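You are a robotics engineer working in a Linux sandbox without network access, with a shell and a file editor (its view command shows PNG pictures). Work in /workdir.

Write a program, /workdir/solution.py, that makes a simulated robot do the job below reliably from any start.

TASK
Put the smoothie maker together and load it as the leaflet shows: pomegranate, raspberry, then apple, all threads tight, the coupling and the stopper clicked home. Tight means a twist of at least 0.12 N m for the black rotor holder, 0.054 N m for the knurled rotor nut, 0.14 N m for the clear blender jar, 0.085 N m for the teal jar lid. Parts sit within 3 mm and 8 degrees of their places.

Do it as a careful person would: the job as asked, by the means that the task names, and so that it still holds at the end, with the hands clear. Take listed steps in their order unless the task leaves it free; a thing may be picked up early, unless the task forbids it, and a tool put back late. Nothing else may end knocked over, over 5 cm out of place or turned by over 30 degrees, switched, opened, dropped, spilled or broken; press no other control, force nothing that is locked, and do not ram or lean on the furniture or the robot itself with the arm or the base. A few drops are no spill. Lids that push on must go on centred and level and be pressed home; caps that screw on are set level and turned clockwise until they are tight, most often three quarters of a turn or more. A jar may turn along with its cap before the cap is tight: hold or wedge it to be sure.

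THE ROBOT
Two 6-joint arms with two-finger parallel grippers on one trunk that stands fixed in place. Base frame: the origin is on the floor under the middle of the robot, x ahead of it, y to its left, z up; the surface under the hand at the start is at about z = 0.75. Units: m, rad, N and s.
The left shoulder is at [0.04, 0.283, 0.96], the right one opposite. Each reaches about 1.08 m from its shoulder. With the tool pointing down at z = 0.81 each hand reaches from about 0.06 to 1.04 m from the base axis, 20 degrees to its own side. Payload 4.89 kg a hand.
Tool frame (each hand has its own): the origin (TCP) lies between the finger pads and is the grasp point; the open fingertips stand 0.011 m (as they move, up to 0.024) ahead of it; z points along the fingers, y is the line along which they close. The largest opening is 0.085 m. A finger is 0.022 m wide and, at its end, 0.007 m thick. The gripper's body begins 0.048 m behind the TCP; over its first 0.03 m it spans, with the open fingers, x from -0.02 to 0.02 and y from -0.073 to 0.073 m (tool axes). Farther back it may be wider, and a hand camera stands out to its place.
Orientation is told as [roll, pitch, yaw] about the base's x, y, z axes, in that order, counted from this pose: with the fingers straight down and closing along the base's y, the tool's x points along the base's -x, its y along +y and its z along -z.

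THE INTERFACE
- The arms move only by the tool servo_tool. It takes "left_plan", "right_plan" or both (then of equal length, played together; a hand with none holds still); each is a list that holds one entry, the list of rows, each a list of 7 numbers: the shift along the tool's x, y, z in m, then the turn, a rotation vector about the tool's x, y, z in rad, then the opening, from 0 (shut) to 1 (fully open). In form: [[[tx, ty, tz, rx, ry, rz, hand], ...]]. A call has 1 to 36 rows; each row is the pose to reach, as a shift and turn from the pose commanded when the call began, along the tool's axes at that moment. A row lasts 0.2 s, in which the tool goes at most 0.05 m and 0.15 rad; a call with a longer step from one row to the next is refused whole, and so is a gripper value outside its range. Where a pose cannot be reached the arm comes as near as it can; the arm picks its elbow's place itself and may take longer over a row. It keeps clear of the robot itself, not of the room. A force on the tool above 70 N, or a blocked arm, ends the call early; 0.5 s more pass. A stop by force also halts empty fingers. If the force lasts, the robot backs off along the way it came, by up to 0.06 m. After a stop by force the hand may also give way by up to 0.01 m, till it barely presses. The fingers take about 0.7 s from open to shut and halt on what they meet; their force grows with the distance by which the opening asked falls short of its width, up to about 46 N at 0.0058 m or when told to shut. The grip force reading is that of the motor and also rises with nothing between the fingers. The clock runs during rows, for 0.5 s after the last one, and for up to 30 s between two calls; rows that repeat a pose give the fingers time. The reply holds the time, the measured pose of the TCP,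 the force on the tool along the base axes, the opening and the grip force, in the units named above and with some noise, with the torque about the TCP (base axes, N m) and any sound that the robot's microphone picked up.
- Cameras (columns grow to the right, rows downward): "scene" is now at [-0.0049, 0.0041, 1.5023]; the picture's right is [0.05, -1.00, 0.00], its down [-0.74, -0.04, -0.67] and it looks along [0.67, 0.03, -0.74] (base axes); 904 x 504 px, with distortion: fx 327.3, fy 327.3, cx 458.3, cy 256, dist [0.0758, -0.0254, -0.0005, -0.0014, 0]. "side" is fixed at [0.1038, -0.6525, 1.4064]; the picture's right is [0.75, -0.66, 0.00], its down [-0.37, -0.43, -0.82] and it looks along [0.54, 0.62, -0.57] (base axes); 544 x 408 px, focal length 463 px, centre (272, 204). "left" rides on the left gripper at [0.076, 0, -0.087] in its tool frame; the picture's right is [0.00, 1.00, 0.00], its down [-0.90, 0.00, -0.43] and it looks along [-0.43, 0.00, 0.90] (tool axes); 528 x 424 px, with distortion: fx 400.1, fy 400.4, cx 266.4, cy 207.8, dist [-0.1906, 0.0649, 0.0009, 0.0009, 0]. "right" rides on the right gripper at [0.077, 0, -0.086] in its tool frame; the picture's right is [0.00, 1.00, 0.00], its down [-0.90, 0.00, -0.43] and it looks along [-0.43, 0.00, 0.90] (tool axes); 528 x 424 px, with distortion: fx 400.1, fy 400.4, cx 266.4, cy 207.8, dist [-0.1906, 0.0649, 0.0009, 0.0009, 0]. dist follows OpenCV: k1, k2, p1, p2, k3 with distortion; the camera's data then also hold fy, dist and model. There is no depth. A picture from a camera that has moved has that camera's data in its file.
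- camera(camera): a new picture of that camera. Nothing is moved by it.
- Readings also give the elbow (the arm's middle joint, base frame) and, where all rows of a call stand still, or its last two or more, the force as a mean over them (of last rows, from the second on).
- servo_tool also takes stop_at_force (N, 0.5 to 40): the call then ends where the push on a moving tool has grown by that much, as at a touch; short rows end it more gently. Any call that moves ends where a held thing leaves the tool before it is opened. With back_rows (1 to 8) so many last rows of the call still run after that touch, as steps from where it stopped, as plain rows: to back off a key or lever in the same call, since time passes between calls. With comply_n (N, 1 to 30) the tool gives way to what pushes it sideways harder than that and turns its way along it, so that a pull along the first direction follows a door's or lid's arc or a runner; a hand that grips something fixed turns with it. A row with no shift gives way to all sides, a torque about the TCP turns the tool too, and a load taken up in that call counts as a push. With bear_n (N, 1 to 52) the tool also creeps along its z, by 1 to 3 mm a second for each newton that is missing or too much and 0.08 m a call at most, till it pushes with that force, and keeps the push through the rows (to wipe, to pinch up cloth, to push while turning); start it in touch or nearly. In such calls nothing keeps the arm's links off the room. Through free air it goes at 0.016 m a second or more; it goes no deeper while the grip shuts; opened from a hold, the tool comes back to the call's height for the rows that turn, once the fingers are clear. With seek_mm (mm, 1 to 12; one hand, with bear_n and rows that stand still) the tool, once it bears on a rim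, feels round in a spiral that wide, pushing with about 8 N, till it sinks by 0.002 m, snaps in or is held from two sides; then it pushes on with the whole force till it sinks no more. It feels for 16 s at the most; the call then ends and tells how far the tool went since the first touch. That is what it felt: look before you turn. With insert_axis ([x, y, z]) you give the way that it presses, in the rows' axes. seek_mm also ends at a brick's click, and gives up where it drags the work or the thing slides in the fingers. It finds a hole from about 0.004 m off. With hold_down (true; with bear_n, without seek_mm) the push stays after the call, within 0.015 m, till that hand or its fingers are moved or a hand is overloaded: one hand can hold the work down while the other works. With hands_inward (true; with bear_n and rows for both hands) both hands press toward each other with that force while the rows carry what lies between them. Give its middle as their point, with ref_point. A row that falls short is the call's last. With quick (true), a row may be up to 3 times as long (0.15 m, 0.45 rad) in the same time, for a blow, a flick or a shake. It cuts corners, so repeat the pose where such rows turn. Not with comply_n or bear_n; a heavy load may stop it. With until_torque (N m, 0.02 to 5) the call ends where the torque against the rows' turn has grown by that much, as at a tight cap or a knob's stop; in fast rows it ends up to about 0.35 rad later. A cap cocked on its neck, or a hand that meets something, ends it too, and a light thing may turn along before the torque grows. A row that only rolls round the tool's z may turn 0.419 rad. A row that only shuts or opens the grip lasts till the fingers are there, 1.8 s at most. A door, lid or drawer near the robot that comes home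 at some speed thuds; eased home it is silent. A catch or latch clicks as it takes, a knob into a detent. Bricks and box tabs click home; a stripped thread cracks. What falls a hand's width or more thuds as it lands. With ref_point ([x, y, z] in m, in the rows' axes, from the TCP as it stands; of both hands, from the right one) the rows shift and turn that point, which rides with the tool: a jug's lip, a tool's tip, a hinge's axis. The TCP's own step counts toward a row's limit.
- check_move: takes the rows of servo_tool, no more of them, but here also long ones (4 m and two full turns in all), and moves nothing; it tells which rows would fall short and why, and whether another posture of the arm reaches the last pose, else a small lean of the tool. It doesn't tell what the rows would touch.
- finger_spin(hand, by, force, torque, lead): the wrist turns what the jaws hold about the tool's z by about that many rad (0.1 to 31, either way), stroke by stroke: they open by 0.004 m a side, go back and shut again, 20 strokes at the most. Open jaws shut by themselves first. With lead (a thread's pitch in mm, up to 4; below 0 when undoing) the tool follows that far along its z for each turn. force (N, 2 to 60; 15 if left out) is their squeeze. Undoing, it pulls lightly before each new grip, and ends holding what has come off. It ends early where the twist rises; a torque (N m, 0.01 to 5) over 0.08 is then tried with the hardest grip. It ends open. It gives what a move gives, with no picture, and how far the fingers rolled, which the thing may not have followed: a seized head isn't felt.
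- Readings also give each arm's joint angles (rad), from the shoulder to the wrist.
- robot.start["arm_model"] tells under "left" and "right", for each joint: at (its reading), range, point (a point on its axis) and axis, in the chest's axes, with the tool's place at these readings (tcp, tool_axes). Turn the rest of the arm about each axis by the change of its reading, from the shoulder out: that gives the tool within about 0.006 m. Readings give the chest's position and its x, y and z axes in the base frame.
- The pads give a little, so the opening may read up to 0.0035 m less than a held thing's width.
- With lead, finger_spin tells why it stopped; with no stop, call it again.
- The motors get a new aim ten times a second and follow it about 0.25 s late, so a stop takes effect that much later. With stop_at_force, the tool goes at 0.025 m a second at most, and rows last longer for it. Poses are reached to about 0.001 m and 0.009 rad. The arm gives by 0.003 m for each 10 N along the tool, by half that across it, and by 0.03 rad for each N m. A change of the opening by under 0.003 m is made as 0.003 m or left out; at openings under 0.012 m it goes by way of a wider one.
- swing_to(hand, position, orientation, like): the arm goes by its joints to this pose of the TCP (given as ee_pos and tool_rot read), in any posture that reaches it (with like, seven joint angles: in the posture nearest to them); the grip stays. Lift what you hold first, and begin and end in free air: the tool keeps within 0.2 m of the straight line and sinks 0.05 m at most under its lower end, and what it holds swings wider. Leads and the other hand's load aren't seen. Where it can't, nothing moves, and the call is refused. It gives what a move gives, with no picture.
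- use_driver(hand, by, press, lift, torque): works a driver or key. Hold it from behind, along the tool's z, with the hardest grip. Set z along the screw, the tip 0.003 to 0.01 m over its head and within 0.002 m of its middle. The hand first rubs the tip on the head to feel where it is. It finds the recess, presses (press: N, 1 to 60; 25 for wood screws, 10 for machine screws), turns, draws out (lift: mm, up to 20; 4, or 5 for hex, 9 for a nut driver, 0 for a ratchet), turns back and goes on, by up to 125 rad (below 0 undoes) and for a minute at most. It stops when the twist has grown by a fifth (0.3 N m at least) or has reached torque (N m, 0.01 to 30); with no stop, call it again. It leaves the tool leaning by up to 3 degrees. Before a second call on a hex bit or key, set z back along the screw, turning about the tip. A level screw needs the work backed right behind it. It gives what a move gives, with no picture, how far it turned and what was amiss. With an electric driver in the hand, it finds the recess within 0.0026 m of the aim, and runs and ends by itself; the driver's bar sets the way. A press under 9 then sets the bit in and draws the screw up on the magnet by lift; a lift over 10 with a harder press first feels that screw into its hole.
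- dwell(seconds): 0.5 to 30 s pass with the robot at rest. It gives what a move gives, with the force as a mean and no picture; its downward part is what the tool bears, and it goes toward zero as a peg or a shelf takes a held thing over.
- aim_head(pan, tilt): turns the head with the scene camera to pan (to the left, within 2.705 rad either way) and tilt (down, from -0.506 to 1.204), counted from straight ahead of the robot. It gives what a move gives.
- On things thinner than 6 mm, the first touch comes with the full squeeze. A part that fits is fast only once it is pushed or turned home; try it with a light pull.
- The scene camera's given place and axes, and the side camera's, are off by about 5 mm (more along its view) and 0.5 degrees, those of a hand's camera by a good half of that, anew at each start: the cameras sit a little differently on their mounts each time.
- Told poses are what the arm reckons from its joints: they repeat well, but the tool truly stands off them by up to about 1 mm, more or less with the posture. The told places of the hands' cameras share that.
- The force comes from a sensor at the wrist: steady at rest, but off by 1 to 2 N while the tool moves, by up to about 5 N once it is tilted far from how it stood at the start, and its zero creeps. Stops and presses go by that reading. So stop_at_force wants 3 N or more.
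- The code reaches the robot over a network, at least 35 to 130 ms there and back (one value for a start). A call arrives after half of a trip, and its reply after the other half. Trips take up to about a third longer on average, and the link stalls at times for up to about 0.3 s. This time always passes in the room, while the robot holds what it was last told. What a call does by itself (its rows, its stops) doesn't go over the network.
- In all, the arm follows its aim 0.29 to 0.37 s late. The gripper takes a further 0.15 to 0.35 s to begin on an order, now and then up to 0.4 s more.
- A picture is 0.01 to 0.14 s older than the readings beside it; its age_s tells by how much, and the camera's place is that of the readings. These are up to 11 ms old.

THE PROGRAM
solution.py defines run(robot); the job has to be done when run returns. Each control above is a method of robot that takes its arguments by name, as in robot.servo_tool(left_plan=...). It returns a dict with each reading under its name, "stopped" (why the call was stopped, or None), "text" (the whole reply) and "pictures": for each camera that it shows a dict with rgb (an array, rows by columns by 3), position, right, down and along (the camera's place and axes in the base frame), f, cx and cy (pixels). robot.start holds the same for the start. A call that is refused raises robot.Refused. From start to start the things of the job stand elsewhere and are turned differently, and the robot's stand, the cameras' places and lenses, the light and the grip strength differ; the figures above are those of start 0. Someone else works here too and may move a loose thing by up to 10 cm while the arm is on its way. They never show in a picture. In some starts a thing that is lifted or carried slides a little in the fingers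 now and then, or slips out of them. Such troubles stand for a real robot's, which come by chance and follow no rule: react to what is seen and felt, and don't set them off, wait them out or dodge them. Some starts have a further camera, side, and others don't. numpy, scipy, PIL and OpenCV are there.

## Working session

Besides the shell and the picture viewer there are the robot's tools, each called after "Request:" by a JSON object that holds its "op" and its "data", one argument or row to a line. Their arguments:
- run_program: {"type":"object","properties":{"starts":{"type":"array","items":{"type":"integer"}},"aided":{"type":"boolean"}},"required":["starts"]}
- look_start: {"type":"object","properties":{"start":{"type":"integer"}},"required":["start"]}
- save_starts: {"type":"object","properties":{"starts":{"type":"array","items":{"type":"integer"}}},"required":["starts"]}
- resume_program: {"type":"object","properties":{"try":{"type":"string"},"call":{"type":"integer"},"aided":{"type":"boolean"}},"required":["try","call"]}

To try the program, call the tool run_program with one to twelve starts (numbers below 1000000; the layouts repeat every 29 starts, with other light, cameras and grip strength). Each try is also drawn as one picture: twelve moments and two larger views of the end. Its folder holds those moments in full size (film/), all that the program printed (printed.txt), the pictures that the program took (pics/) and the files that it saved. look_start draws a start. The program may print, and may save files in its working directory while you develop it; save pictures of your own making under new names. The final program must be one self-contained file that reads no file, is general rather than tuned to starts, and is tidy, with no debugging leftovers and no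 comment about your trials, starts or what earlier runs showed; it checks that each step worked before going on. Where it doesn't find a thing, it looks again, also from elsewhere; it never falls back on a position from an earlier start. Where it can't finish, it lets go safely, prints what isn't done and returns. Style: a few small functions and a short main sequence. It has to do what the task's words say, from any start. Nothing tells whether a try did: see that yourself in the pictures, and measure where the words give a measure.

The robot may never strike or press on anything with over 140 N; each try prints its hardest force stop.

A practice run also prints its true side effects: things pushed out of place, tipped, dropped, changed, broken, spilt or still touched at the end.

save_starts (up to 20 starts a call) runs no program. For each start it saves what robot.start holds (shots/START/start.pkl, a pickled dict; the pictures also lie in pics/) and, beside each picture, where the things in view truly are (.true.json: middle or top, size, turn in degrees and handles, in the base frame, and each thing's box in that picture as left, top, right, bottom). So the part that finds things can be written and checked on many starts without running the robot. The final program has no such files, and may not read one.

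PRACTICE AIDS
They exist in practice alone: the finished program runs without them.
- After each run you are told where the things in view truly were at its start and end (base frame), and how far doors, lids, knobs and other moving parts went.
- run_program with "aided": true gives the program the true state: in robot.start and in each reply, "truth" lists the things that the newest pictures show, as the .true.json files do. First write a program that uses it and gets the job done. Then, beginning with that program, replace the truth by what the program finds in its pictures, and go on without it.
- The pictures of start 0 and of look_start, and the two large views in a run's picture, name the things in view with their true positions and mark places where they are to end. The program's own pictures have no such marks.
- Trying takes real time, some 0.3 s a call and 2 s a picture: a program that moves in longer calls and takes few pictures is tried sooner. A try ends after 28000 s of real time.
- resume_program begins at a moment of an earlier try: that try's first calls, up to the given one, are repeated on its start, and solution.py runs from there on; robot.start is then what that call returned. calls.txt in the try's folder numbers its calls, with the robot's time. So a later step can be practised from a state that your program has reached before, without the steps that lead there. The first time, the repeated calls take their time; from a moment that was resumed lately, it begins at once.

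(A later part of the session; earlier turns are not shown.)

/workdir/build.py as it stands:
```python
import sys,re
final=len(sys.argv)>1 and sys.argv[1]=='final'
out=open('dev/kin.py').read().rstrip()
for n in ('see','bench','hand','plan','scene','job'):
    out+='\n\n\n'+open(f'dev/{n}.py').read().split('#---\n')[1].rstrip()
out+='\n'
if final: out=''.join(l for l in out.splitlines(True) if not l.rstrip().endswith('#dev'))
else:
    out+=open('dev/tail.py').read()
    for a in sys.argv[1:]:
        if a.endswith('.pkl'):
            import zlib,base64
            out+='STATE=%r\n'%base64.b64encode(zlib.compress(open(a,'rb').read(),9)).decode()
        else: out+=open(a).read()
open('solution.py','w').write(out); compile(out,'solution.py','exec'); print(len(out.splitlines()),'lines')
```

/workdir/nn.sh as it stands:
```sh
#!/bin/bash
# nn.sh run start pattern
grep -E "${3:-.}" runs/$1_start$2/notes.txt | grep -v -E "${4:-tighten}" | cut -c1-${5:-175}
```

```bash
cd /workdir && ls && ls dev && cp -r dev dev_bak8 && ./nn.sh 069 111 "TROUBLE|strayed|held|gripped stopper"
```

```text
body.py
build.py
crop.py
dev
dev_bak5
dev_bak6
dev_bak7
final_065.py
lay
lay.py
lib0.py
mont.py
nn.sh
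pic.py
pics
runs
shots
solution.py
start0
sub.py
v
bench.py
colstat.py
data.py
hand.py
job.py
kin.py
ld.py
mk.py
plan.py
scene.py
see.py
sim.py
t1.py
t10.py
t11.py
t12.py
t13.py
t14.py
t15.py
t17.py
t18.py
t19.py
t2.py
t20.py
t21.py
t22.py
t23.py
t24.py
t25.py
t26.py
t27.py
t28.py
t3.py
t4.py
t5.py
t6.py
t7.py
t8.py
t9.py
tail.py
x1.py
x2.py
x3.py
x4.py
x5.py
x6.py
x7.py
x8.py
[320 t563 p4] TROUBLE the ring is not where it was ['assemble', 'go_on', 'fetch', 'close_in', 'inspect']
[374 t647 p26] strayed [0.5846,0.4185,0.7615] e[0.6,-0.5,-0.5]
[392 t690 p31] held 0.0 ring true [0.3,0.6,-1.4] tilt 0 w 0.0059
[456 t786 p36] held 0.0 rotor true [0.2,-0.1,-0.4] tilt 0 w 0.026
[493 t834 p42] held 8.1 nut true [-0.4,-0.3,4.4] tilt 1 w 0.0204
[493 t834 p42] TROUBLE the nut has slid in the fingers ['assemble', 'go_on', 'set_on']
[497 t841 p43] held 8.0 nut true [-0.1,0.4,5.5] tilt 1 w 0.0204
[573 t975 p70] held 5.8 nut true [-0.6,0.5,-2.3] tilt 0 w 0.0207
[573 t975 p70] TROUBLE the nut has slid in the fingers ['assemble', 'go_on', 'set_on']
[577 t982 p71] held 3.0 nut true [-0.3,0.1,-1.5] tilt 0 w 0.0207
[653 t1117 p98] held 1.4 nut true [-0.2,0.3,0.3] tilt 1 w 0.0207
[803 t1425 p103] held 0.0 jar true [0.5,0.2,-0.5] tilt 0 w 0.0585
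[873 t1550 p108] held 1.0 pomegranate true [1.3,0.6,0.6] tilt 0 w 0.0459
[911 t1610 p114] held 0.0 raspberry true [0.4,0.1,0.9] tilt 1 w 0.0465
[948 t1660 p120] held 0.0 apple true [-0.7,0.1,0.5] tilt 0 w 0.0465
[985 t1709 p126] held 0.0 lid true [0.0,-0.2,-0.2] tilt 0 w 0.0585
[1041 t1810 p128] gripped stopper 0.0 [-0.4,0.3,0.8]
[1041 t1810 p128] TROUBLE the stopper is not in the grip ['assemble', 'go_on', 'fetch', 'take']
[1112 t1958 p153] gripped stopper 0.0249 [-0.1,0.3,0.4]
[1118 t1963 p155] held 0.0 stopper true [0.7,0.2,-0.0] tilt 0 w 0.0249
[1133 t1987 p157] gripped stopper 0.0244 [-0.1,0.3,0.6]
[1141 t1996 p160] held 0.0 stopper true [0.8,0.4,-0.1] tilt 0 w 0.0244
```

```bash
cd /workdir && python3 build.py final && wc solution.py && sed -n 1,330p solution.py
```

```text
1340 lines
 1340  8286 65830 solution.py
import collections
import contextlib
import copy
import functools
import itertools

import cv2
import numpy as np
from scipy import ndimage, optimize
from scipy.spatial.transform import Rotation

UP = np.array([0.0, 0.0, 1.0])
TABLE = 0.75
DOWN = np.diag([-1.0, 1.0, -1.0])
EYE = np.array([0.076, 0.0, -0.087])
GAZE = np.array([-0.30, 0.0, 0.954])


def unit(v):
    return v / max(np.linalg.norm(v), 1e-9)


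def apart(a, b):
    return np.linalg.norm((a - b)[..., :2], axis=-1)


def turn(rotvec):
    return Rotation.from_rotvec(rotvec).as_matrix()


def swing(a, b):
    """The shortest rotation that takes direction a to direction b."""
    normal = np.cross(a, b)
    return turn(normal * np.arctan2(np.linalg.norm(normal), a @ b) / max(np.linalg.norm(normal), 1e-9))


def upright(yaw):
    return turn(UP * yaw) @ DOWN


class Arm:
    def __init__(self, robot, side):
        self.robot, self.side, self.reading = robot, side, robot.start
        self.sign = 1 if side == "left" else -1
        self.shoulder = np.array([0.06, 0.42 * self.sign, 0.96])
        self.opening, self.clicked, self.idle = 0.085, False, 0.0

    def read(self, name):
        return np.array(self.reading[f"{self.side}_{name}"])

    def pose(self):
        return self.read("ee_pos"), Rotation.from_euler("xyz", self.read("tool_rot")).as_matrix() @ DOWN

    def posture(self, p, R):
        """Shoulder pan, wrist pitch, wrist yaw and wrist roll; and the corners of the arm from the flange to the forearm."""
        wrist = p - 0.242 * R[:, 2]
        x, y, _ = wrist - self.shoulder
        pan = np.arctan2(y, x) + np.arcsin(0.134 * self.sign / max(np.hypot(x, y), 0.14))
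        ahead, across = np.array([[np.cos(pan), np.sin(pan), 0], [-np.sin(pan), np.cos(pan), 0]])
        pitch = np.arctan2(R[:, 2] @ ahead, -R[2, 2])
        link = np.cos(pitch) * ahead + np.sin(pitch) * UP
        angles = np.array([pan, pitch, np.arcsin(R[:, 2] @ across), np.arctan2(-R[:, 1] @ link, -R[:, 0] @ link)])
        return angles, np.array([p - 0.17 * R[:, 2], wrist, wrist - 0.1 * link, wrist - 0.1 * link + 0.134 * self.sign * across])

    def roll(self, p, R):
        return self.posture(p, R)[0][3]

    def reaches(self, p, R):
        angles, corners = self.posture(p, R)
        x, y, z = corners[3] - self.shoulder
        return (np.linalg.norm([x, y, max(z, 0)]) > 0.33 and np.linalg.norm([x, y, z]) < 0.808
                and all(np.abs(angles[1:]) < [1.2, 1.0, 2.95]) and corners[1] @ [0.6, self.sign, 0] > 0)

    def links(self, p, R):
        corners = self.posture(p, R)[1]
        return np.vstack([np.linspace(corners[:3], corners[1:], 3).reshape(-1, 3), np.linspace(corners[3], self.shoulder, 9)[1:4]])

    @staticmethod
    def attitude(angles):
        pan, pitch, yaw, roll = angles
        return Rotation.from_euler("ZYX", [pan, -pitch, yaw]).as_matrix() @ upright(roll)

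    def between(self, start, goal, step=0.04):
        """Poses along a straight line, with the wrist turning the way that its joints allow."""
        a, b = self.posture(*start)[0], self.posture(*goal)[0]
        n = int(max(np.linalg.norm(goal[0] - start[0]) / step, np.abs(b - a).sum() / 0.13)) + 1
        return [(start[0] + (goal[0] - start[0]) * k, self.attitude(a + (b - a) * k)) for k in np.arange(1, n + 1) / n]

    def rows(self, rows, **options):
        plan = [[float(x) for x in (*row, self.opening / 0.085)] for row in rows]
        self.reading = self.robot.servo_tool(**{f"{self.side}_plan": [plan]}, **options)
        self.clicked |= "snap" in self.reading["text"].partition("heard:")[2]
        return self.reading["stopped"]

    def torque(self):
        return self.read("wrist_torque")[2] - self.idle

    def rest_torque(self):
        self.rows([np.zeros(6)] * 3)
        return self.torque()

    def tare(self):
        self.idle += np.mean([self.rest_torque() for _ in range(3)])

    def follow(self, poses, **options):
        for i in range(0, len(poses), 30):
            p0, R0 = self.pose()
            rows = [(*R0.T @ (p - p0), *Rotation.from_matrix(R0.T @ R).as_rotvec()) for p, R in poses[i:i + 30]]
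            if self.rows(rows, **options):
                return self.reading["stopped"]

    def line(self, p, R=None, step=0.04, **options):
        start = self.pose()
        return self.follow(self.between(start, (p, start[1] if R is None else R), step), **options)

    def grip(self, opening):
        if self.opening != min(opening, 0.085):
            self.opening = min(float(opening), 0.085)
            self.rows([np.zeros(6)])


def gazes(eye, target):
    """Tool poses that put the hand's camera at eye with the target clear of the fingers."""
    for yaw in np.arange(0, 6.28, 0.26):
        R = swing(-UP, unit(target - eye)) @ upright(yaw) @ swing(GAZE, UP)
        yield eye - R @ EYE, R


# Middle and half-width of each colour as (brightness, redness, yellowness), relative to the table's wood.
COLOURS = {
    "wood": ((-0.1, 0.0, 0.0), (1.0, 0.05, 0.13)),
    "timber": ((-0.2, 0.0, 0.14), (1.1, 0.075, 0.27)),
    "neutral": ((0.1, 0.0, -0.25), (0.9, 0.12, 0.12)),
    "white": ((0.4, 0.0, -0.24), (0.55, 0.12, 0.11)),
    "steel": ((-0.2, 0.0, -0.27), (0.9, 0.1, 0.13)),
    "black": ((-1.3, 0.0, -0.29), (0.85, 0.15, 0.17)),
    "glass": ((0.0, -0.1, -0.13), (0.8, 0.07, 0.14)),
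    "orange": ((-0.4, 0.13, 0.65), (1.0, 0.3, 0.36)),
    "teal": ((-0.3, -0.8, -0.23), (1.2, 0.55, 0.25)),
    "pink": ((-0.4, 1.15, -0.52), (0.7, 0.65, 0.3)),
    "red": ((-1.1, 0.95, -0.33), (0.65, 0.6, 0.25)),
    "cream": ((0.1, -0.1, 0.03), (0.7, 0.06, 0.2)),
}
# Radius and height of the round edges by which a fitted part shows where the machine's axis is.
RIMS = {"holder": [(0.008, 0.038), (0.025, 0.038), (0.0294, 0.025)], "ring": [(0.0294, 0.005), (0.025, 0.0135), (0.008, 0.0135)],
        "jar": [(0.0294, 0.122), (0.0255, 0.122)], "lid": [(0.0295, 0.021), (0.0095, 0.021)]}
# For the parts whose outline doesn't tell which way up they are: the radius of a circle that is plain on one face and marked
# on the other, the least contrast of the marking, and whether that is on the top (bits of fruit) or below (a bore, a step).
FACES = {"coupling": (0.004, 0.5, False), "nut": (0.003, 0.2, False), "lid": (0.019, 0.11, False), "stopper": (0.0093, 0.05, False),
         "pomegranate": (0.01, 0.125, True), "raspberry": (0.01, 0.07, True), "apple": (0.01, 0.04, True)}
OVER = np.diag([1.0, -1.0, -1.0])


def drum(radius, low, high):
    angle = np.arange(32) * np.pi / 16
    return np.array([(radius * np.cos(a), radius * np.sin(a), z) for a in angle for z in (low, high)])


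def block(x, y, low, high):
    return np.array(list(itertools.product((-x, x), (-y, y), (low, high))))


def housing():
    corners = drum(0.026, 0.0, 0.064)
    return corners + np.sign(corners.round(6)) * [1, 1, 0] * (0.029 - 0.09 * corners[:, 2:])


class Part:
    """A thing on the table: convex pieces of known colour, and where its middle is and how it lies."""

    def __init__(self, name, pieces, top=None, turns=1, floors=(0.0,), leans=(np.pi / 2,), lone=False):
        corners = np.vstack([points for _, points in pieces])
        self.name, self.turns, self.floors, self.leans, self.lone = name, turns, floors, leans, lone
        self.radius, self.height = corners[:, 1].max(), corners[:, 2].max()
        self.pieces, self.top = ([(colour, points - UP * self.height / 2) for colour, points in p] for p in (pieces, top or pieces))
        self.score, self.middle, self.axes, self.fallen = 0.0, None, np.eye(3), False

    def solids(self):
        return [points @ self.axes.T + self.middle for colour, points in self.pieces if colour]

    def moved(self, middle, axes):
        twin = copy.copy(self)
        twin.middle, twin.axes = middle, axes
        return twin

    def heading(self):
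        x, y, _ = self.axes[:, 2 if self.lies() else 0]
        return np.arctan2(y, x)

    def corners(self):
        return np.vstack([points for _, points in self.pieces])

    def outside(self, points):
        """How far the points lie outside its outline, seen from above."""
        ways = turn(UP * self.heading()) @ drum(1, 0, 0)[::4].T
        return ((points - self.middle) @ ways - (self.corners() @ self.axes.T @ ways).max(0)).max(-1)

    def lies(self):
        return abs(self.axes[2, 2]) < 0.7

    def stands(self):
        return self.axes[2, 2] >= 0.7

    def foot(self):
        return self.middle[2] - (self.radius if self.lies() else self.height / 2)

    def rests(self, lying):
        """The attitudes and the heights of the middle in which it can come to rest."""
        if lying:
            return [turn(UP * k * np.pi / 12) @ turn([0, lean, 0]) for lean in self.leans for k in range(24)], [TABLE + self.radius]
        return [turn(UP * k * np.pi / 12) for k in range(self.turns)], [TABLE + floor + self.height / 2 for floor in self.floors]


def kit():
    puck, plate, stand = drum(0.023, 0, 0.026), (0.0, 0.007), (0.016, 0.007, 0.0)
    return {part.name: part for part in [
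        Part("base", [("neutral", housing()), ("neutral", drum(0.035, 0.06, 0.076))], turns=6, leans=()),
        Part("coupling", [("orange", drum(0.0102, 0, 0.014))]),
        Part("holder", [("black", drum(0.0294, 0, 0.025)), ("black", drum(0.024, 0, 0.038)), ("black", drum(0.002, 0, 0.055))]),
        Part("ring", [("pink", drum(0.0294, 0, 0.005)), (None, drum(0.0228, 0.003, 0.003))], floors=stand, leans=()),
        Part("rotor", [("steel", drum(0.0065, 0, 0.01)), ("steel", block(0.02, 0.002, 0.003, 0.007)),
                       ("steel", block(0.002, 0.02, 0.003, 0.007))], turns=6, floors=stand, leans=(), lone=True),
        Part("nut", [("steel", drum(0.0104, 0, 0.012))], lone=True),
        Part("jar", [("teal", drum(0.0294, 0, 0.014)), ("glass", drum(0.0285, 0.014, 0.122))],
             top=[("white", drum(0.0294, 0.118, 0.122)), (None, drum(0.0255, 0.121, 0.121))]),
        Part("pomegranate", [("red", puck)], floors=plate),
        Part("raspberry", [("pink", puck)], floors=plate),
        Part("apple", [("cream", puck)], floors=plate),
        Part("lid", [("teal", drum(0.0255, 0, 0.007)), ("teal", drum(0.0295, 0.007, 0.021))]),
        Part("stopper", [("white", drum(0.0095, 0, 0.007)), ("white", drum(0.0125, 0.007, 0.018))], leans=(np.pi / 2, 1.05), lone=True),
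        Part("plate", [("white", block(0.12, 0.0425, 0, 0.007))], turns=12),
        Part("board", [("timber", block(0.088, 0.04, 0, 0.007))]),
    ]}


class Eye:
    """What is learnt about a hand's camera: how it sits on its mount, and how the table looks in it."""

    def __init__(self):
        self.mount, self.wood = np.zeros(6), np.zeros(3)

    def balance(self, views):
        tones = np.vstack([view.tones[::4, ::4].reshape(-1, 3) for view in views])
        self.wood = np.median(tones[(np.abs(tones - [5.0, 0.0, 0.32]) < [1.0, 0.15, 0.2]).all(1)], axis=0)


class View:
    def __init__(self, picture, eye):
        self.eye, self.lens = eye, picture
        self.position = np.array(picture["position"])
        self.axes = np.array([picture["right"], picture["down"], picture["along"]])
        r, g, b = cv2.split(np.log(cv2.GaussianBlur(picture["rgb"].astype(np.float32), (0, 0), 0.8) + 8))
        self.tones = np.dstack([(r + g + b) / 3, r - g - 0.6 * (g - b), g - b])

    def project(self, points):
        q = (points - self.position) @ self.axes.T @ turn(self.eye.mount[3:]) - self.eye.mount[:3]
        xy = np.clip(q[..., :2] / np.maximum(q[..., 2:], 1e-3), -1.2, 1.2)
        k1, k2, p1, p2 = self.lens["dist"][:4]
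        r2 = (xy ** 2).sum(-1, keepdims=True)
        xy = xy * (1 + k1 * r2 + k2 * r2 ** 2 + 2 * xy @ [[p2], [p1]]) + r2 * [p2, p1]
        return xy * [self.lens["f"], self.lens["fy"]] + [self.lens["cx"], self.lens["cy"]]

    def shows(self, pixels, margin=0):
        """Whether these pixels lie in the picture and clear of the open fingers."""
        rows, columns = self.tones.shape[:2]
        aside = np.abs(pixels[..., 0] - columns / 2) + margin
        low = pixels[..., 1] + margin
        return (aside < columns / 2) & (pixels[..., 1] > margin) & (low < np.where(aside < 125, rows, 270))

    def likeness(self, colour, window=np.s_[:]):
        middle, width = np.float32(COLOURS[colour])
        off = (((self.tones[window] - np.float32(self.eye.wood) - middle) / width) ** 2).sum(-1)
        return 1 / (1 + off ** 3)

    def grain(self):
        """The run of the edges at each pixel, whichever of their sides is the brighter."""
        x, y = (cv2.Sobel(self.tones, -1, *order) for order in ((1, 0), (0, 1)))
        return np.dstack([(x * x - y * y).sum(-1), (2 * x * y).sum(-1)]) / ((x * x + y * y).sum(-1, keepdims=True) + 0.06)

    def drift(self, later, pixels):
        """By how many pixels the edges round these pixels have shifted in a later picture."""
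        mask = np.zeros(self.tones.shape[:2], np.float32)
        for pixel in np.int32(pixels).tolist():
            cv2.circle(mask, pixel, 7, 1, -1)
        score = cv2.matchTemplate(later.grain(), (self.grain() * mask[..., None])[40:-40, 40:-40], cv2.TM_CCORR)
        return np.linalg.norm(np.subtract(np.unravel_index(score.argmax(), score.shape), 40))

    def contrast(self, centres, radius):
        """How much the picture changes across level circles, at points all round each."""
        circles = (centres + drum(radius + gap, 0, 0)[::2] for gap in (-0.0005, 0.0005))
        inner, outer = (cv2.remap(self.tones, np.float32(self.project(circle)), None, cv2.INTER_LINEAR) for circle in circles)
        return np.linalg.norm(outer - inner, axis=-1)

    def stencils(self, pieces, centre):
        """The outline of the pieces per colour, about their centre: positive inside, negative just outside."""
        pieces = [(colour, self.project(points + centre) - self.project(centre)) for colour, points in pieces]
        band = int(1.6 / np.linalg.norm(centre - self.position)) + 2
        half = int(min(max(np.abs(outline).max() for _, outline in pieces), 250)) + band + 2
        masks = {colour: np.zeros((2 * half + 1,) * 2, np.uint8) for colour, _ in pieces if colour}
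        for colour, outline in pieces:
            fill(masks[colour or pieces[0][0]], outline + half, 255 if colour else 0)
        for colour, mask in masks.items():
            inside = np.float32(mask) / 255
            around = grow(inside, band) - inside
            yield colour, cv2.GaussianBlur(inside / max(inside.sum(), 1) - around / max(around.sum(), 1), (0, 0), 1.2)

    def agreement(self, part, spots, axes, typical):
        """How well the picture shows the part with its middle at each spot, and whether it could show it."""
        facing = axes[:, 2] @ unit(self.position - typical) > 0.7
        pieces = [(colour, points @ axes.T) for colour, points in (part.top if facing else part.pieces)]
        rise = UP * pieces[0][1][:, 2].mean()
        pixels = self.project(spots + rise)
        seen = self.shows(pixels, min(250 * part.radius / np.linalg.norm(typical - self.position), 30))
        if not seen.any():
            return np.zeros(seen.shape), seen
        stencils = list(self.stencils([(colour, points - rise) for colour, points in pieces], typical + rise))
        half = len(stencils[0][1]) // 2 + 2
        left, top, right, bottom = np.int32([*np.maximum(pixels[seen].min(0) - half, 0), *pixels[seen].max(0) + half])
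        window = np.s_[top:bottom, left:right]
        score = np.mean([cv2.filter2D(self.likeness(colour, window), -1, stencil) for colour, stencil in stencils], 0)
        if part.lone and typical[2] < TABLE + 0.025:
            score = np.sqrt(score.clip(0) * cv2.filter2D(self.likeness("timber", window), -1, -stencils[0][1]).clip(0))
        return sample(score, pixels - [left, top]) * seen, seen


def fill(image, points, value):
    smooth = cv2.LINE_AA if image.dtype == np.uint8 else cv2.LINE_8
    return cv2.fillConvexPoly(image, cv2.convexHull(np.int32(np.round(points * 16))), value, smooth, 4)
```

```bash
cd /workdir && sed -n 331,720p solution.py
```

```text
def grow(image, radius, how=cv2.MORPH_DILATE):
    return cv2.morphologyEx(image, how, cv2.getStructuringElement(cv2.MORPH_ELLIPSE, (2 * radius + 1,) * 2))


def sample(image, pixels):
    return ndimage.map_coordinates(image, [pixels[..., 1], pixels[..., 0]], order=1)


def lattice(middle, reach, step):
    x, y = (np.arange(-r, r + step / 2, step) for r in np.broadcast_to(reach, 2))
    return middle + np.stack(np.meshgrid(x, y, 0.0, indexing="ij"), -1)[:, :, 0]


def evidence(part, views, spots, axes, typical=None):
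    """The mean agreement of the views that could show the part; what few of many views cover counts less."""
    scores, seen = zip(*(view.agreement(part, spots, axes, np.append(view.position[:2], spots[0, 0, 2]) if typical is None else typical)
                         for view in views))
    return np.sum(scores, 0) / (np.sum(seen, 0) + (0.8 if len(views) > 4 else 1e-6))


def best(found):
    return max(found, key=lambda option: option[0])


def fit(part, views, guess, attitudes, reach=0.012):
    """The best score, middle and axes of the part near a guess."""
    spots = lattice(guess, reach, reach / 40)
    scores = [evidence(part, views, spots, axes, guess) for axes in attitudes]
    return best((score.max(), spots.reshape(-1, 3)[score.argmax()], axes) for score, axes in zip(scores, attitudes))


def refine(part, views, guess, axes):
    """As fit, and with the turn about the vertical found to a degree or two where that matters."""
    score, guess, axes = fit(part, views, guess, [axes])
    for step in (0.09, 0.03) if part.turns > 1 or abs(axes[2, 2]) < 0.7 else ():
        score, guess, axes = fit(part, views, guess, [turn(UP * k * step) @ axes for k in (-1, 0, 1)], 0.008)
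    return score, guess, axes


def trace(view, guess, rims):
    """How well, and with which centre near a guess, level circles of (radius, height over it) lie on the edges in the picture."""
    spots = lattice(guess, 0.01, 0.0004).reshape(-1, 1, 3)
    score = np.mean([np.tanh(view.contrast(spots + UP * z, radius) / 0.25).mean(-1) for radius, z in rims], 0)
    return score.max(), spots[score.argmax(), 0]


def upside_down(part, view):
    radius, least, on_top = FACES[part.name]
    spots = lattice(part.middle + UP * part.height / 2, 0.002, 0.0004).reshape(-1, 1, 3)
    return (np.median(view.contrast(spots, radius), -1).max() > least) != on_top


def search(part, views, lying, taken=(), around=None):
    """The best score, middle and axes of the part around a place, or anywhere on the table, away from the things taken."""
    attitudes, heights = part.rests(lying)
    found = []
    for z in heights if around is None else around[2:]:
        spots = lattice(np.array([0.75, 0.0, z]), (0.45, 0.7), 0.004) if around is None else lattice(around, 0.12, 0.003)
        score = np.max([evidence(part, views, spots, axes) for axes in attitudes[::2]], 0)
        for other in taken:
            score[other.outside(spots) < 0.008] = 0
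        peaks = np.flatnonzero(score == ndimage.maximum_filter(score, 13))
        found += [fit(part, views, guess, attitudes) for guess in spots.reshape(-1, 3)[peaks[np.argsort(-score.flat[peaks])[:3]]]]
    return refine(part, views, *best(found)[1:])


def calibrate(eyes, sightings):
    """Finds how the cameras sit on their mounts from (part, views) pairs: all views must put a part in one place."""
    marks = []
    for k, (part, views) in enumerate(sightings):
        for view in views:
            score, middle, _ = fit(part, [view], part.middle, [part.axes], 0.016)
            marks += [(k, view, view.project(middle))] * int(score > 0.35)
    places = np.array([part.middle for part, _ in sightings])
    loose = np.array([[0.05, 0.05, 0.004 if len(part.floors) > 1 else 0.0003] for part, _ in sightings])
    spread = np.concatenate([np.tile(np.repeat([0.003, 0.006], 3), len(eyes)), loose.ravel()])

    def misses(x):
        values = x * spread
        for eye, mount in zip(eyes, values[:6 * len(eyes)].reshape(-1, 6)):
            eye.mount = mount
        shifted = places + values[6 * len(eyes):].reshape(-1, 3)
        return np.concatenate([x] + [(view.project(shifted[k]) - pixel) / 0.7 for k, view, pixel in marks])

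    misses(optimize.least_squares(misses, np.zeros(len(spread)), loss="soft_l1").x)


CELL = 0.002
SPOTS = lattice(np.array([0.7, 0.0, TABLE]), (0.6, 0.8), CELL)


def cells(points):
    """Column and row in the map for each point."""
    return (points[..., 1::-1] - SPOTS[0, 0, 1::-1]) / CELL


def beneath(image, points):
    column, row = np.moveaxis(np.int32(cells(points).round()), -1, 0)
    return image[..., row.clip(0, SPOTS.shape[0] - 1), column.clip(0, SPOTS.shape[1] - 1)]


def stamp(heights, things):
    heights = heights.copy()
    for solid in sorted((solid for thing in things for solid in thing.solids()), key=lambda solid: solid[:, 2].max()):
        np.maximum(heights, fill(np.zeros_like(heights), cells(solid), solid[:, 2].max() - TABLE), out=heights)
    return heights


def chart(views, things):
    """Where the table's top is, and how high everything stands on it that is no part of the job."""
    bare, odd, white = np.zeros((3, *SPOTS.shape[:2]), bool)
    for view in views:
        pixels = view.project(SPOTS)
        known = np.zeros(view.tones.shape[:2], np.float32)
        for solid in (solid for thing in things for solid in thing.solids()):
            fill(known, view.project(solid), 1)
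        seen = view.shows(pixels, 2)
        unknown = seen & (sample(grow(known, 5), pixels) < 0.5)
        bare |= seen & (sample(view.likeness("wood"), pixels) > 0.5)
        white |= unknown & (sample(view.likeness("white"), pixels) > 0.5)
        odd |= unknown
    wood = grow(np.uint8(bare), 5, cv2.MORPH_OPEN)
    top = grow(fill(np.zeros(bare.shape, np.float32), np.argwhere(wood)[:, ::-1], 1), 6, cv2.MORPH_ERODE) > 0
    clutter = grow(grow(np.uint8(top & odd & ~bare), 2, cv2.MORPH_CLOSE), 4, cv2.MORPH_OPEN) > 0
    # Wide white things are the leaflets, which lean back from their front edges.
    sheets = grow(grow(np.uint8(clutter & white), 8, cv2.MORPH_CLOSE), 14, cv2.MORPH_OPEN)
    slope = np.zeros(bare.shape, np.float32)
    for row in range(1, len(slope)):
        slope[row] = (slope[row - 1] + 2 * CELL) * ((sheets[row] > 0) | (slope[row - 1] > 0) & (wood[row] == 0))
    return top, np.maximum(np.float32(0.085) * (clutter & (grow(slope, 4) == 0)), cv2.dilate(slope.clip(0, 0.28), np.ones((9, 15))))


class Room:
    """Tells how well the arm, and what it holds, keep off everything on the table."""

    MARGINS = (0.002, 0.004, 0.008, 0.014)

    def __init__(self, heights):
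        self.near = np.array([grow(heights + margin * (heights > 0.017), round(margin / CELL)) for margin in self.MARGINS])
        self.wide = cv2.dilate(heights, np.ones((51, 51)))

    def margin(self, arm, poses, shape):
        """How many of the margins the shape, given in the tool's axes, keeps in all poses; -1 where the arm can't go."""
        if not all(arm.reaches(*pose) for pose in poses):
            return -1
        links = np.vstack([arm.links(*pose) for pose in poses])
        if (links[:, 2] < TABLE + 0.065 + beneath(self.wide, links)).any():
            return -1
        points = np.vstack([shape @ R.T + p for p, R in poses])
        return int((points[:, 2] > TABLE + beneath(self.near, points)).all(1).sum())


class Trouble(Exception):
    """A step did not go as it should."""


def fingertips(opening):
    """How far the fingertips stand ahead of the TCP."""
    return np.interp(opening, [0.02, 0.03, 0.046, 0.059, 0.07, 0.085], [0.0241, 0.0236, 0.0217, 0.019, 0.0162, 0.0109])


@functools.lru_cache
def gripper(*openings):
    """Points on the outside of the gripper and its camera, in the tool's axes."""
    across = np.linspace(-0.02, 0.02, 5)
    points = [*itertools.product(np.linspace(-0.055, 0.11, 17), across, (-0.08, -0.1, -0.125)),
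              *itertools.product(np.linspace(0.06, 0.11, 6), across, [-0.07]),
              *itertools.product(across, np.linspace(-0.04, 0.04, 9), [-0.048]), *drum(0.042, -0.078, -0.14), *drum(0.042, -0.095, -0.115)]
    for opening, back in itertools.product(openings, np.arange(0, 0.076, 0.0075)):
        wide = np.interp(back, [0.035, 0.06], [0.011, 0.02])
        out = opening / 2 + np.interp(back, [0, 0.012, 0.032, 0.05, 0.075], [0.007, 0.012, 0.016, 0.035, 0.066 - 0.38 * opening])
        sides = np.outer((1, -1), np.linspace(opening / 2, out, 3)).flat
        points += itertools.product(np.linspace(-wide, wide, 4), sides, [fingertips(opening) - back])
    return np.array(points)


class Hand(Arm):
    """An arm that knows its camera and its load, and finds its way through the room."""

    def __init__(self, robot, side):
        super().__init__(robot, side)
        self.eye, self.load, self.offset, self.axes, self.sight = Eye(), None, np.zeros(3), np.eye(3), None
        self.rest = np.array([0.32, 0.62 * self.sign, 1.12]), upright(0)

    def shape(self):
        if self.load is None:
            return gripper(self.opening)
        return np.vstack([gripper(float(self.read("gripper_width"))), self.load.corners() @ self.axes.T + self.offset])

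    def carried(self):
        """The load where it now is."""
        p, R = self.pose()
        return self.load.moved(p + R @ self.offset, R @ self.axes)

    def holding(self, middle, axes):
        """The tool's pose that gives the load this place."""
        R = axes @ self.axes.T
        return middle - R @ self.offset, R

    def snap(self):
        return View(self.robot.camera(camera=self.side)["pictures"][self.side], self.eye)

    def take_up(self, part, p):
        """Notes how the part lies in the fingers, which have shut on it at p, and how it looks there."""
        p, R = np.append(p[:2], self.pose()[0][2]), self.pose()[1]
        self.load, self.offset, self.axes = part, R.T @ (part.middle - p), R.T @ part.axes
        view, points = self.snap(), part.corners() @ self.axes.T + self.offset
        clear = np.abs(np.abs(points[:, 1]) - self.read("gripper_width") / 2 - 0.004) > 0.007
        self.sight, self.clicked = (view, view.project(points[clear] @ R.T + p)), False

    def slid(self):
        view, pixels = self.sight
        drift = view.drift(self.snap(), pixels)
        return drift > 5

    def plumb(self, p, roll):
        """The upright attitude over p with this roll of the wrist."""
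        return self.attitude([self.posture(p, DOWN)[0][0], 0, 0, roll])

    def go(self, p, R=None, **options):
        for allowed in (0.005, 0.02):
            stopped = self.line(p, R, **options)
            if stopped and (self.load or "left the tool" not in stopped):
                break
            if np.linalg.norm(self.pose()[0] - p) < allowed and not stopped:
                return
        raise Trouble(f"the {self.side} hand was stopped: {stopped or 'it fell short'}")

    def steady(self, p, R):
        """Goes to p and makes up for what the joints' friction leaves over."""
        for _ in range(6):
            self.go(p, R, step=0.01)
            if np.linalg.norm(self.pose()[0] - p) < 0.0003:
                return

    def raised(self, p, R, height):
        """The pose at another height, drawn toward an easy one as far as the reach asks."""
        above, easy = (np.append(p[:2], height), R), np.array([0.58, 0.36 * self.sign, height])
        poses = [above, *self.between(above, (easy, self.plumb(easy, 0.9 * self.roll(p, R))), 0.008)]
        return next((pose for pose in poses if self.reaches(*pose)), above)

    def travel(self, room, p, R):
        """Goes up, over and down, as low as leaves room all the way."""
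        start, shape = self.pose(), self.shape()
        wanted = np.clip(min(room.margin(self, [pose], shape) for pose in (start, (p, R))), 0, 3)
        hang = -min((shape @ attitude[2]).min() for attitude in (start[1], R))
        heights = np.arange(max(start[0][2], p[2], TABLE + 0.065 + hang), 1.26, 0.025)
        for least, height in itertools.product((wanted, min(wanted, 1)), heights):
            corners = [self.raised(*start, height), self.raised(p, R, height), (p, R)]
            up, over, down = (self.between(*leg, 0.015) for leg in zip([start] + corners, corners))
            if room.margin(self, [pose for pose in up[1:] if self.reaches(*pose)] + over + down, shape) >= least:
                for corner in corners[int(height < start[0][2] + 0.002):]:
                    self.go(*corner, step=0.02 if corner[0][2] < self.pose()[0][2] - 0.005 else 0.04)
                return
        raise Trouble(f"the {self.side} hand finds no way")

    def look(self, room, target, distance, roll):
        """A picture of the target from as nearly above as the arm can manage, with about this roll of the wrist."""
        shape = gripper(self.opening, 0.085)
        for inward in np.arange(0, 2.0, 0.15):
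            eye = target + distance * unit(UP + inward * unit((self.shoulder - target) * [1, 1, 0]))
            poses = [pose for pose in gazes(eye, target) if room.margin(self, [pose], shape) > 3]
            if poses:
                self.travel(room, *min(poses, key=lambda pose: abs(self.roll(*pose) - roll)))
                self.grip(0.085)
                return self.snap()
        raise Trouble(f"the {self.side} hand finds no place to look from")

    def touch(self, p, force=4):
        """Goes slowly to p and tells whether something was felt on the way."""
        stopped = self.line(p, step=0.003, stop_at_force=force)
        if stopped and "as much as was asked" not in stopped:
            raise Trouble(f"the {self.side} hand was stopped: {stopped}")
        return bool(stopped)


# For each part, in the leaflet's order: its width in the grip and the height of the fingertips over its foot; the height of
# its foot over the table when it is caught on a rim, when it has been set on in line, and when it is home; its twist.
Fit = collections.namedtuple("Fit", "width tips rim rest home twist", defaults=[None] * 4)
FITS = {
    "base": Fit(0.075, 0.065),
    "coupling": Fit(0.0204, 0.005, 0.074, 0.0707, 0.066),
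    "holder": Fit(0.0588, 0.014, 0.073, 0.069, 0.066, 0.18),
    "ring": Fit(0.006, 0.0015, 0.104, 0.103, 0.0905),
    "rotor": Fit(0.0264, 0.001, 0.1217, 0.104, 0.104),
    "nut": Fit(0.0209, 0.003, 0.1213, 0.1187, 0.115, 0.085),
    "jar": Fit(0.0588, 0.097, 0.104, 0.1015, 0.0955, 0.19),
    "pomegranate": Fit(0.046, 0.014, 0.2175, 0.2035, 0.127),
    "raspberry": Fit(0.046, 0.014, 0.2175, 0.2035, 0.153),
    "apple": Fit(0.046, 0.014, 0.2175, 0.2035, 0.179),
    "lid": Fit(0.059, 0.0095, 0.2172, 0.2153, 0.2095, 0.125),
    "stopper": Fit(0.025, 0.009, 0.2303, 0.2253, 0.224),
}
ORDER = list(FITS)[1:]
SLACK, HOVER, REACH = 0.014, 0.05, 0.85
TILTS = [0.0] + [sign * tilt for tilt in (0.18, 0.34, 0.48, 0.62, 0.78) for sign in (1, -1)]
Plan = collections.namedtuple("Plan", "hand p R width margin put", defaults=[None] * 2)


def racked(part):
    return part.name == "ring" and np.isclose(part.foot(), TABLE + part.floors[0])


def grasps(part, tilts):
    """Tool poses that have the standing part between the pads, with the width that it has there."""
    width, tips = FITS[part.name][:2]
    aside = (part.radius - width / 2) * (part.name == "ring")
    yaws = part.heading() + (np.arange(0.5, 4) * np.pi / 2 if part.name == "rotor" else np.arange(24) * np.pi / 12)
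    for tilt, yaw in itertools.product(tilts, yaws):
        R = upright(yaw) @ turn([0, tilt, 0])
        corner = 0.011 * abs(np.sin(tilt))
        height = max(part.foot() + tips - corner, min(part.foot(), TABLE + 0.007) + 0.001 + corner)
        tip = np.append(part.middle[:2] + R[:2, 2] * 0.008, height) + R[:, 1] * aside
        yield tip - R[:, 2] * fingertips(width), R, width


def lying_grasps(part, tilts):
    """The same for a part that lies on its side: the hand may lean along it and roll round it."""
    width, axis = FITS[part.name].width, part.axes[:, 2]
    for tilt, roll, yaw in itertools.product(tilts, (0, 0.2, -0.2, 0.36, -0.36, 0.5, -0.5), (0, np.pi)):
        R = turn(axis * roll) @ upright(part.heading() + yaw) @ turn([0, tilt, 0])
        below = 0.011 * abs(R[2, 0]) + (width / 2 + SLACK) * abs(R[2, 1]) + 0.0015
        depth = min(0.011, 0.4 * part.height, (part.radius - below) / -R[2, 2])
        tip = part.middle - axis * (R[:, 2] @ axis) * max(part.height / 2 - 0.025, 0) / 0.7 + R[:, 2] * depth
        if depth > 0.001:
            yield tip - R[:, 2] * fingertips(width), R, width


def rack_grasps(ring, _):
    """The same for the ring on its stand, whose boss leaves room inside the ring only for a corner of a fingertip."""
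    for k, side, pitch in itertools.product(range(24), (1, -1), (0.4, -0.4)):
        out = side * upright(k * np.pi / 12)[:, 1]
        R = turn(np.cross(UP, out) * 0.35) @ turn(out * pitch) @ upright(k * np.pi / 12)
        corner = ring.middle + out * (ring.radius - 0.0033) - UP * 0.0015
        yield corner - R[:, 2] * fingertips(0) + R[:, 0] * np.copysign(0.01, R[2, 0]), R, 0.004


def presses(part, tilts):
    """Tool poses that have the lowest edge of the shut fingers on top of the part."""
    for tilt, k in itertools.product(tilts, range(24)):
        R = upright(k * np.pi / 12) @ turn([0, tilt, 0])
        top = part.middle + UP * (part.middle[2] - part.foot())
        yield top - R[:, 2] * fingertips(0) + R[:, 0] * 0.009 * np.sign(R[2, 0].round(3)), R, 0.0


def way_in(p, R, lift=0.0):
    return [(p + UP * lift, R), (p + UP * 0.02, R), (p - R[:, 2] * HOVER / 2, R), (p - R[:, 2] * HOVER, R)]


def options(part, hands, room, tilts, kind=None):
    """The ways to take the part that keep off everything else, the roomiest and most upright first."""
    found = []
    kind = kind or (rack_grasps if racked(part) else lying_grasps if part.lies() else grasps)
    for (p, R, width), hand in itertools.product(kind(part, tilts), hands):
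        margin = room.margin(hand, way_in(p, R), gripper(width, width + SLACK)) if hand.reaches(p, R) else 0
        if margin > 0:
            cost = 2.5 * np.hypot(*R[:2, 2]) - min(margin, 3.3) + 0.05 * abs(hand.roll(p, R) - 1.5) + apart(p, hand.shoulder)
            found.append((cost, Plan(hand, p, R, width, margin)))
    return [plan for _, plan in sorted(found, key=lambda option: option[0])]


def setting(part, plan):
    """The turn that puts the part on its foot, or else on its side, as far as the grasp allows; and its middle's height then."""
    axis = part.axes[:, 2]
    for aim in (UP, unit((axis if part.lies() else -plan.R[:, 2]) * [1, 1, 0]), axis):
        Q = swing(axis, aim)
        height = part.radius if abs(aim[2]) < 0.7 else part.height / 2
        needed = 0.001 - ((gripper(plan.width, plan.width + SLACK) @ plan.R.T + plan.p - part.middle) @ Q[2]).min()
        if aim @ Q @ axis > 0.9 and Q[2] @ plan.R[:, 2] < -0.55 and needed < height + 0.008:
            break
    return Q, max(height, needed)


def rights(part, plan):
    """Whether the grasp allows the part to be put on its foot, or on its side if it is upside down."""
    return setting(part, plan)[0][2] @ part.axes[:, 2] > min(part.axes[2, 2] + 0.5, 0.7)


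def placings(part, plan, room, spots):
    """Poses in which the hand can put the part down, and the part as it then is; on its side, its top points at the arm."""
    hand, (tip, height) = plan.hand, setting(part, plan)
    shape = np.vstack([gripper(plan.width, plan.width + SLACK), (part.corners() @ part.axes.T + part.middle - plan.p) @ plan.R])
    turns = [turn(UP * k * np.pi / 12) @ tip for k in range(24)]
    wrist = hand.posture(plan.p, plan.R)[0] * [0, 1, 0, 1]
    for middle in spots + UP * height:
        poses = [(middle + Q @ (plan.p - part.middle), Q @ plan.R, part.moved(middle, Q @ part.axes)) for Q in turns]
        poses.sort(key=lambda pose: (max(0.8 - pose[2].axes[:, 2] @ unit(hand.shoulder - middle), 0) * pose[2].lies(),
                                     np.abs(hand.posture(*pose[:2])[0] - wrist) @ [0, 1, 2, 0.3]))
        yield from itertools.islice((pose for pose in poses if room.margin(hand, way_in(*pose[:2], 0.008), shape) > 3), 1)
```

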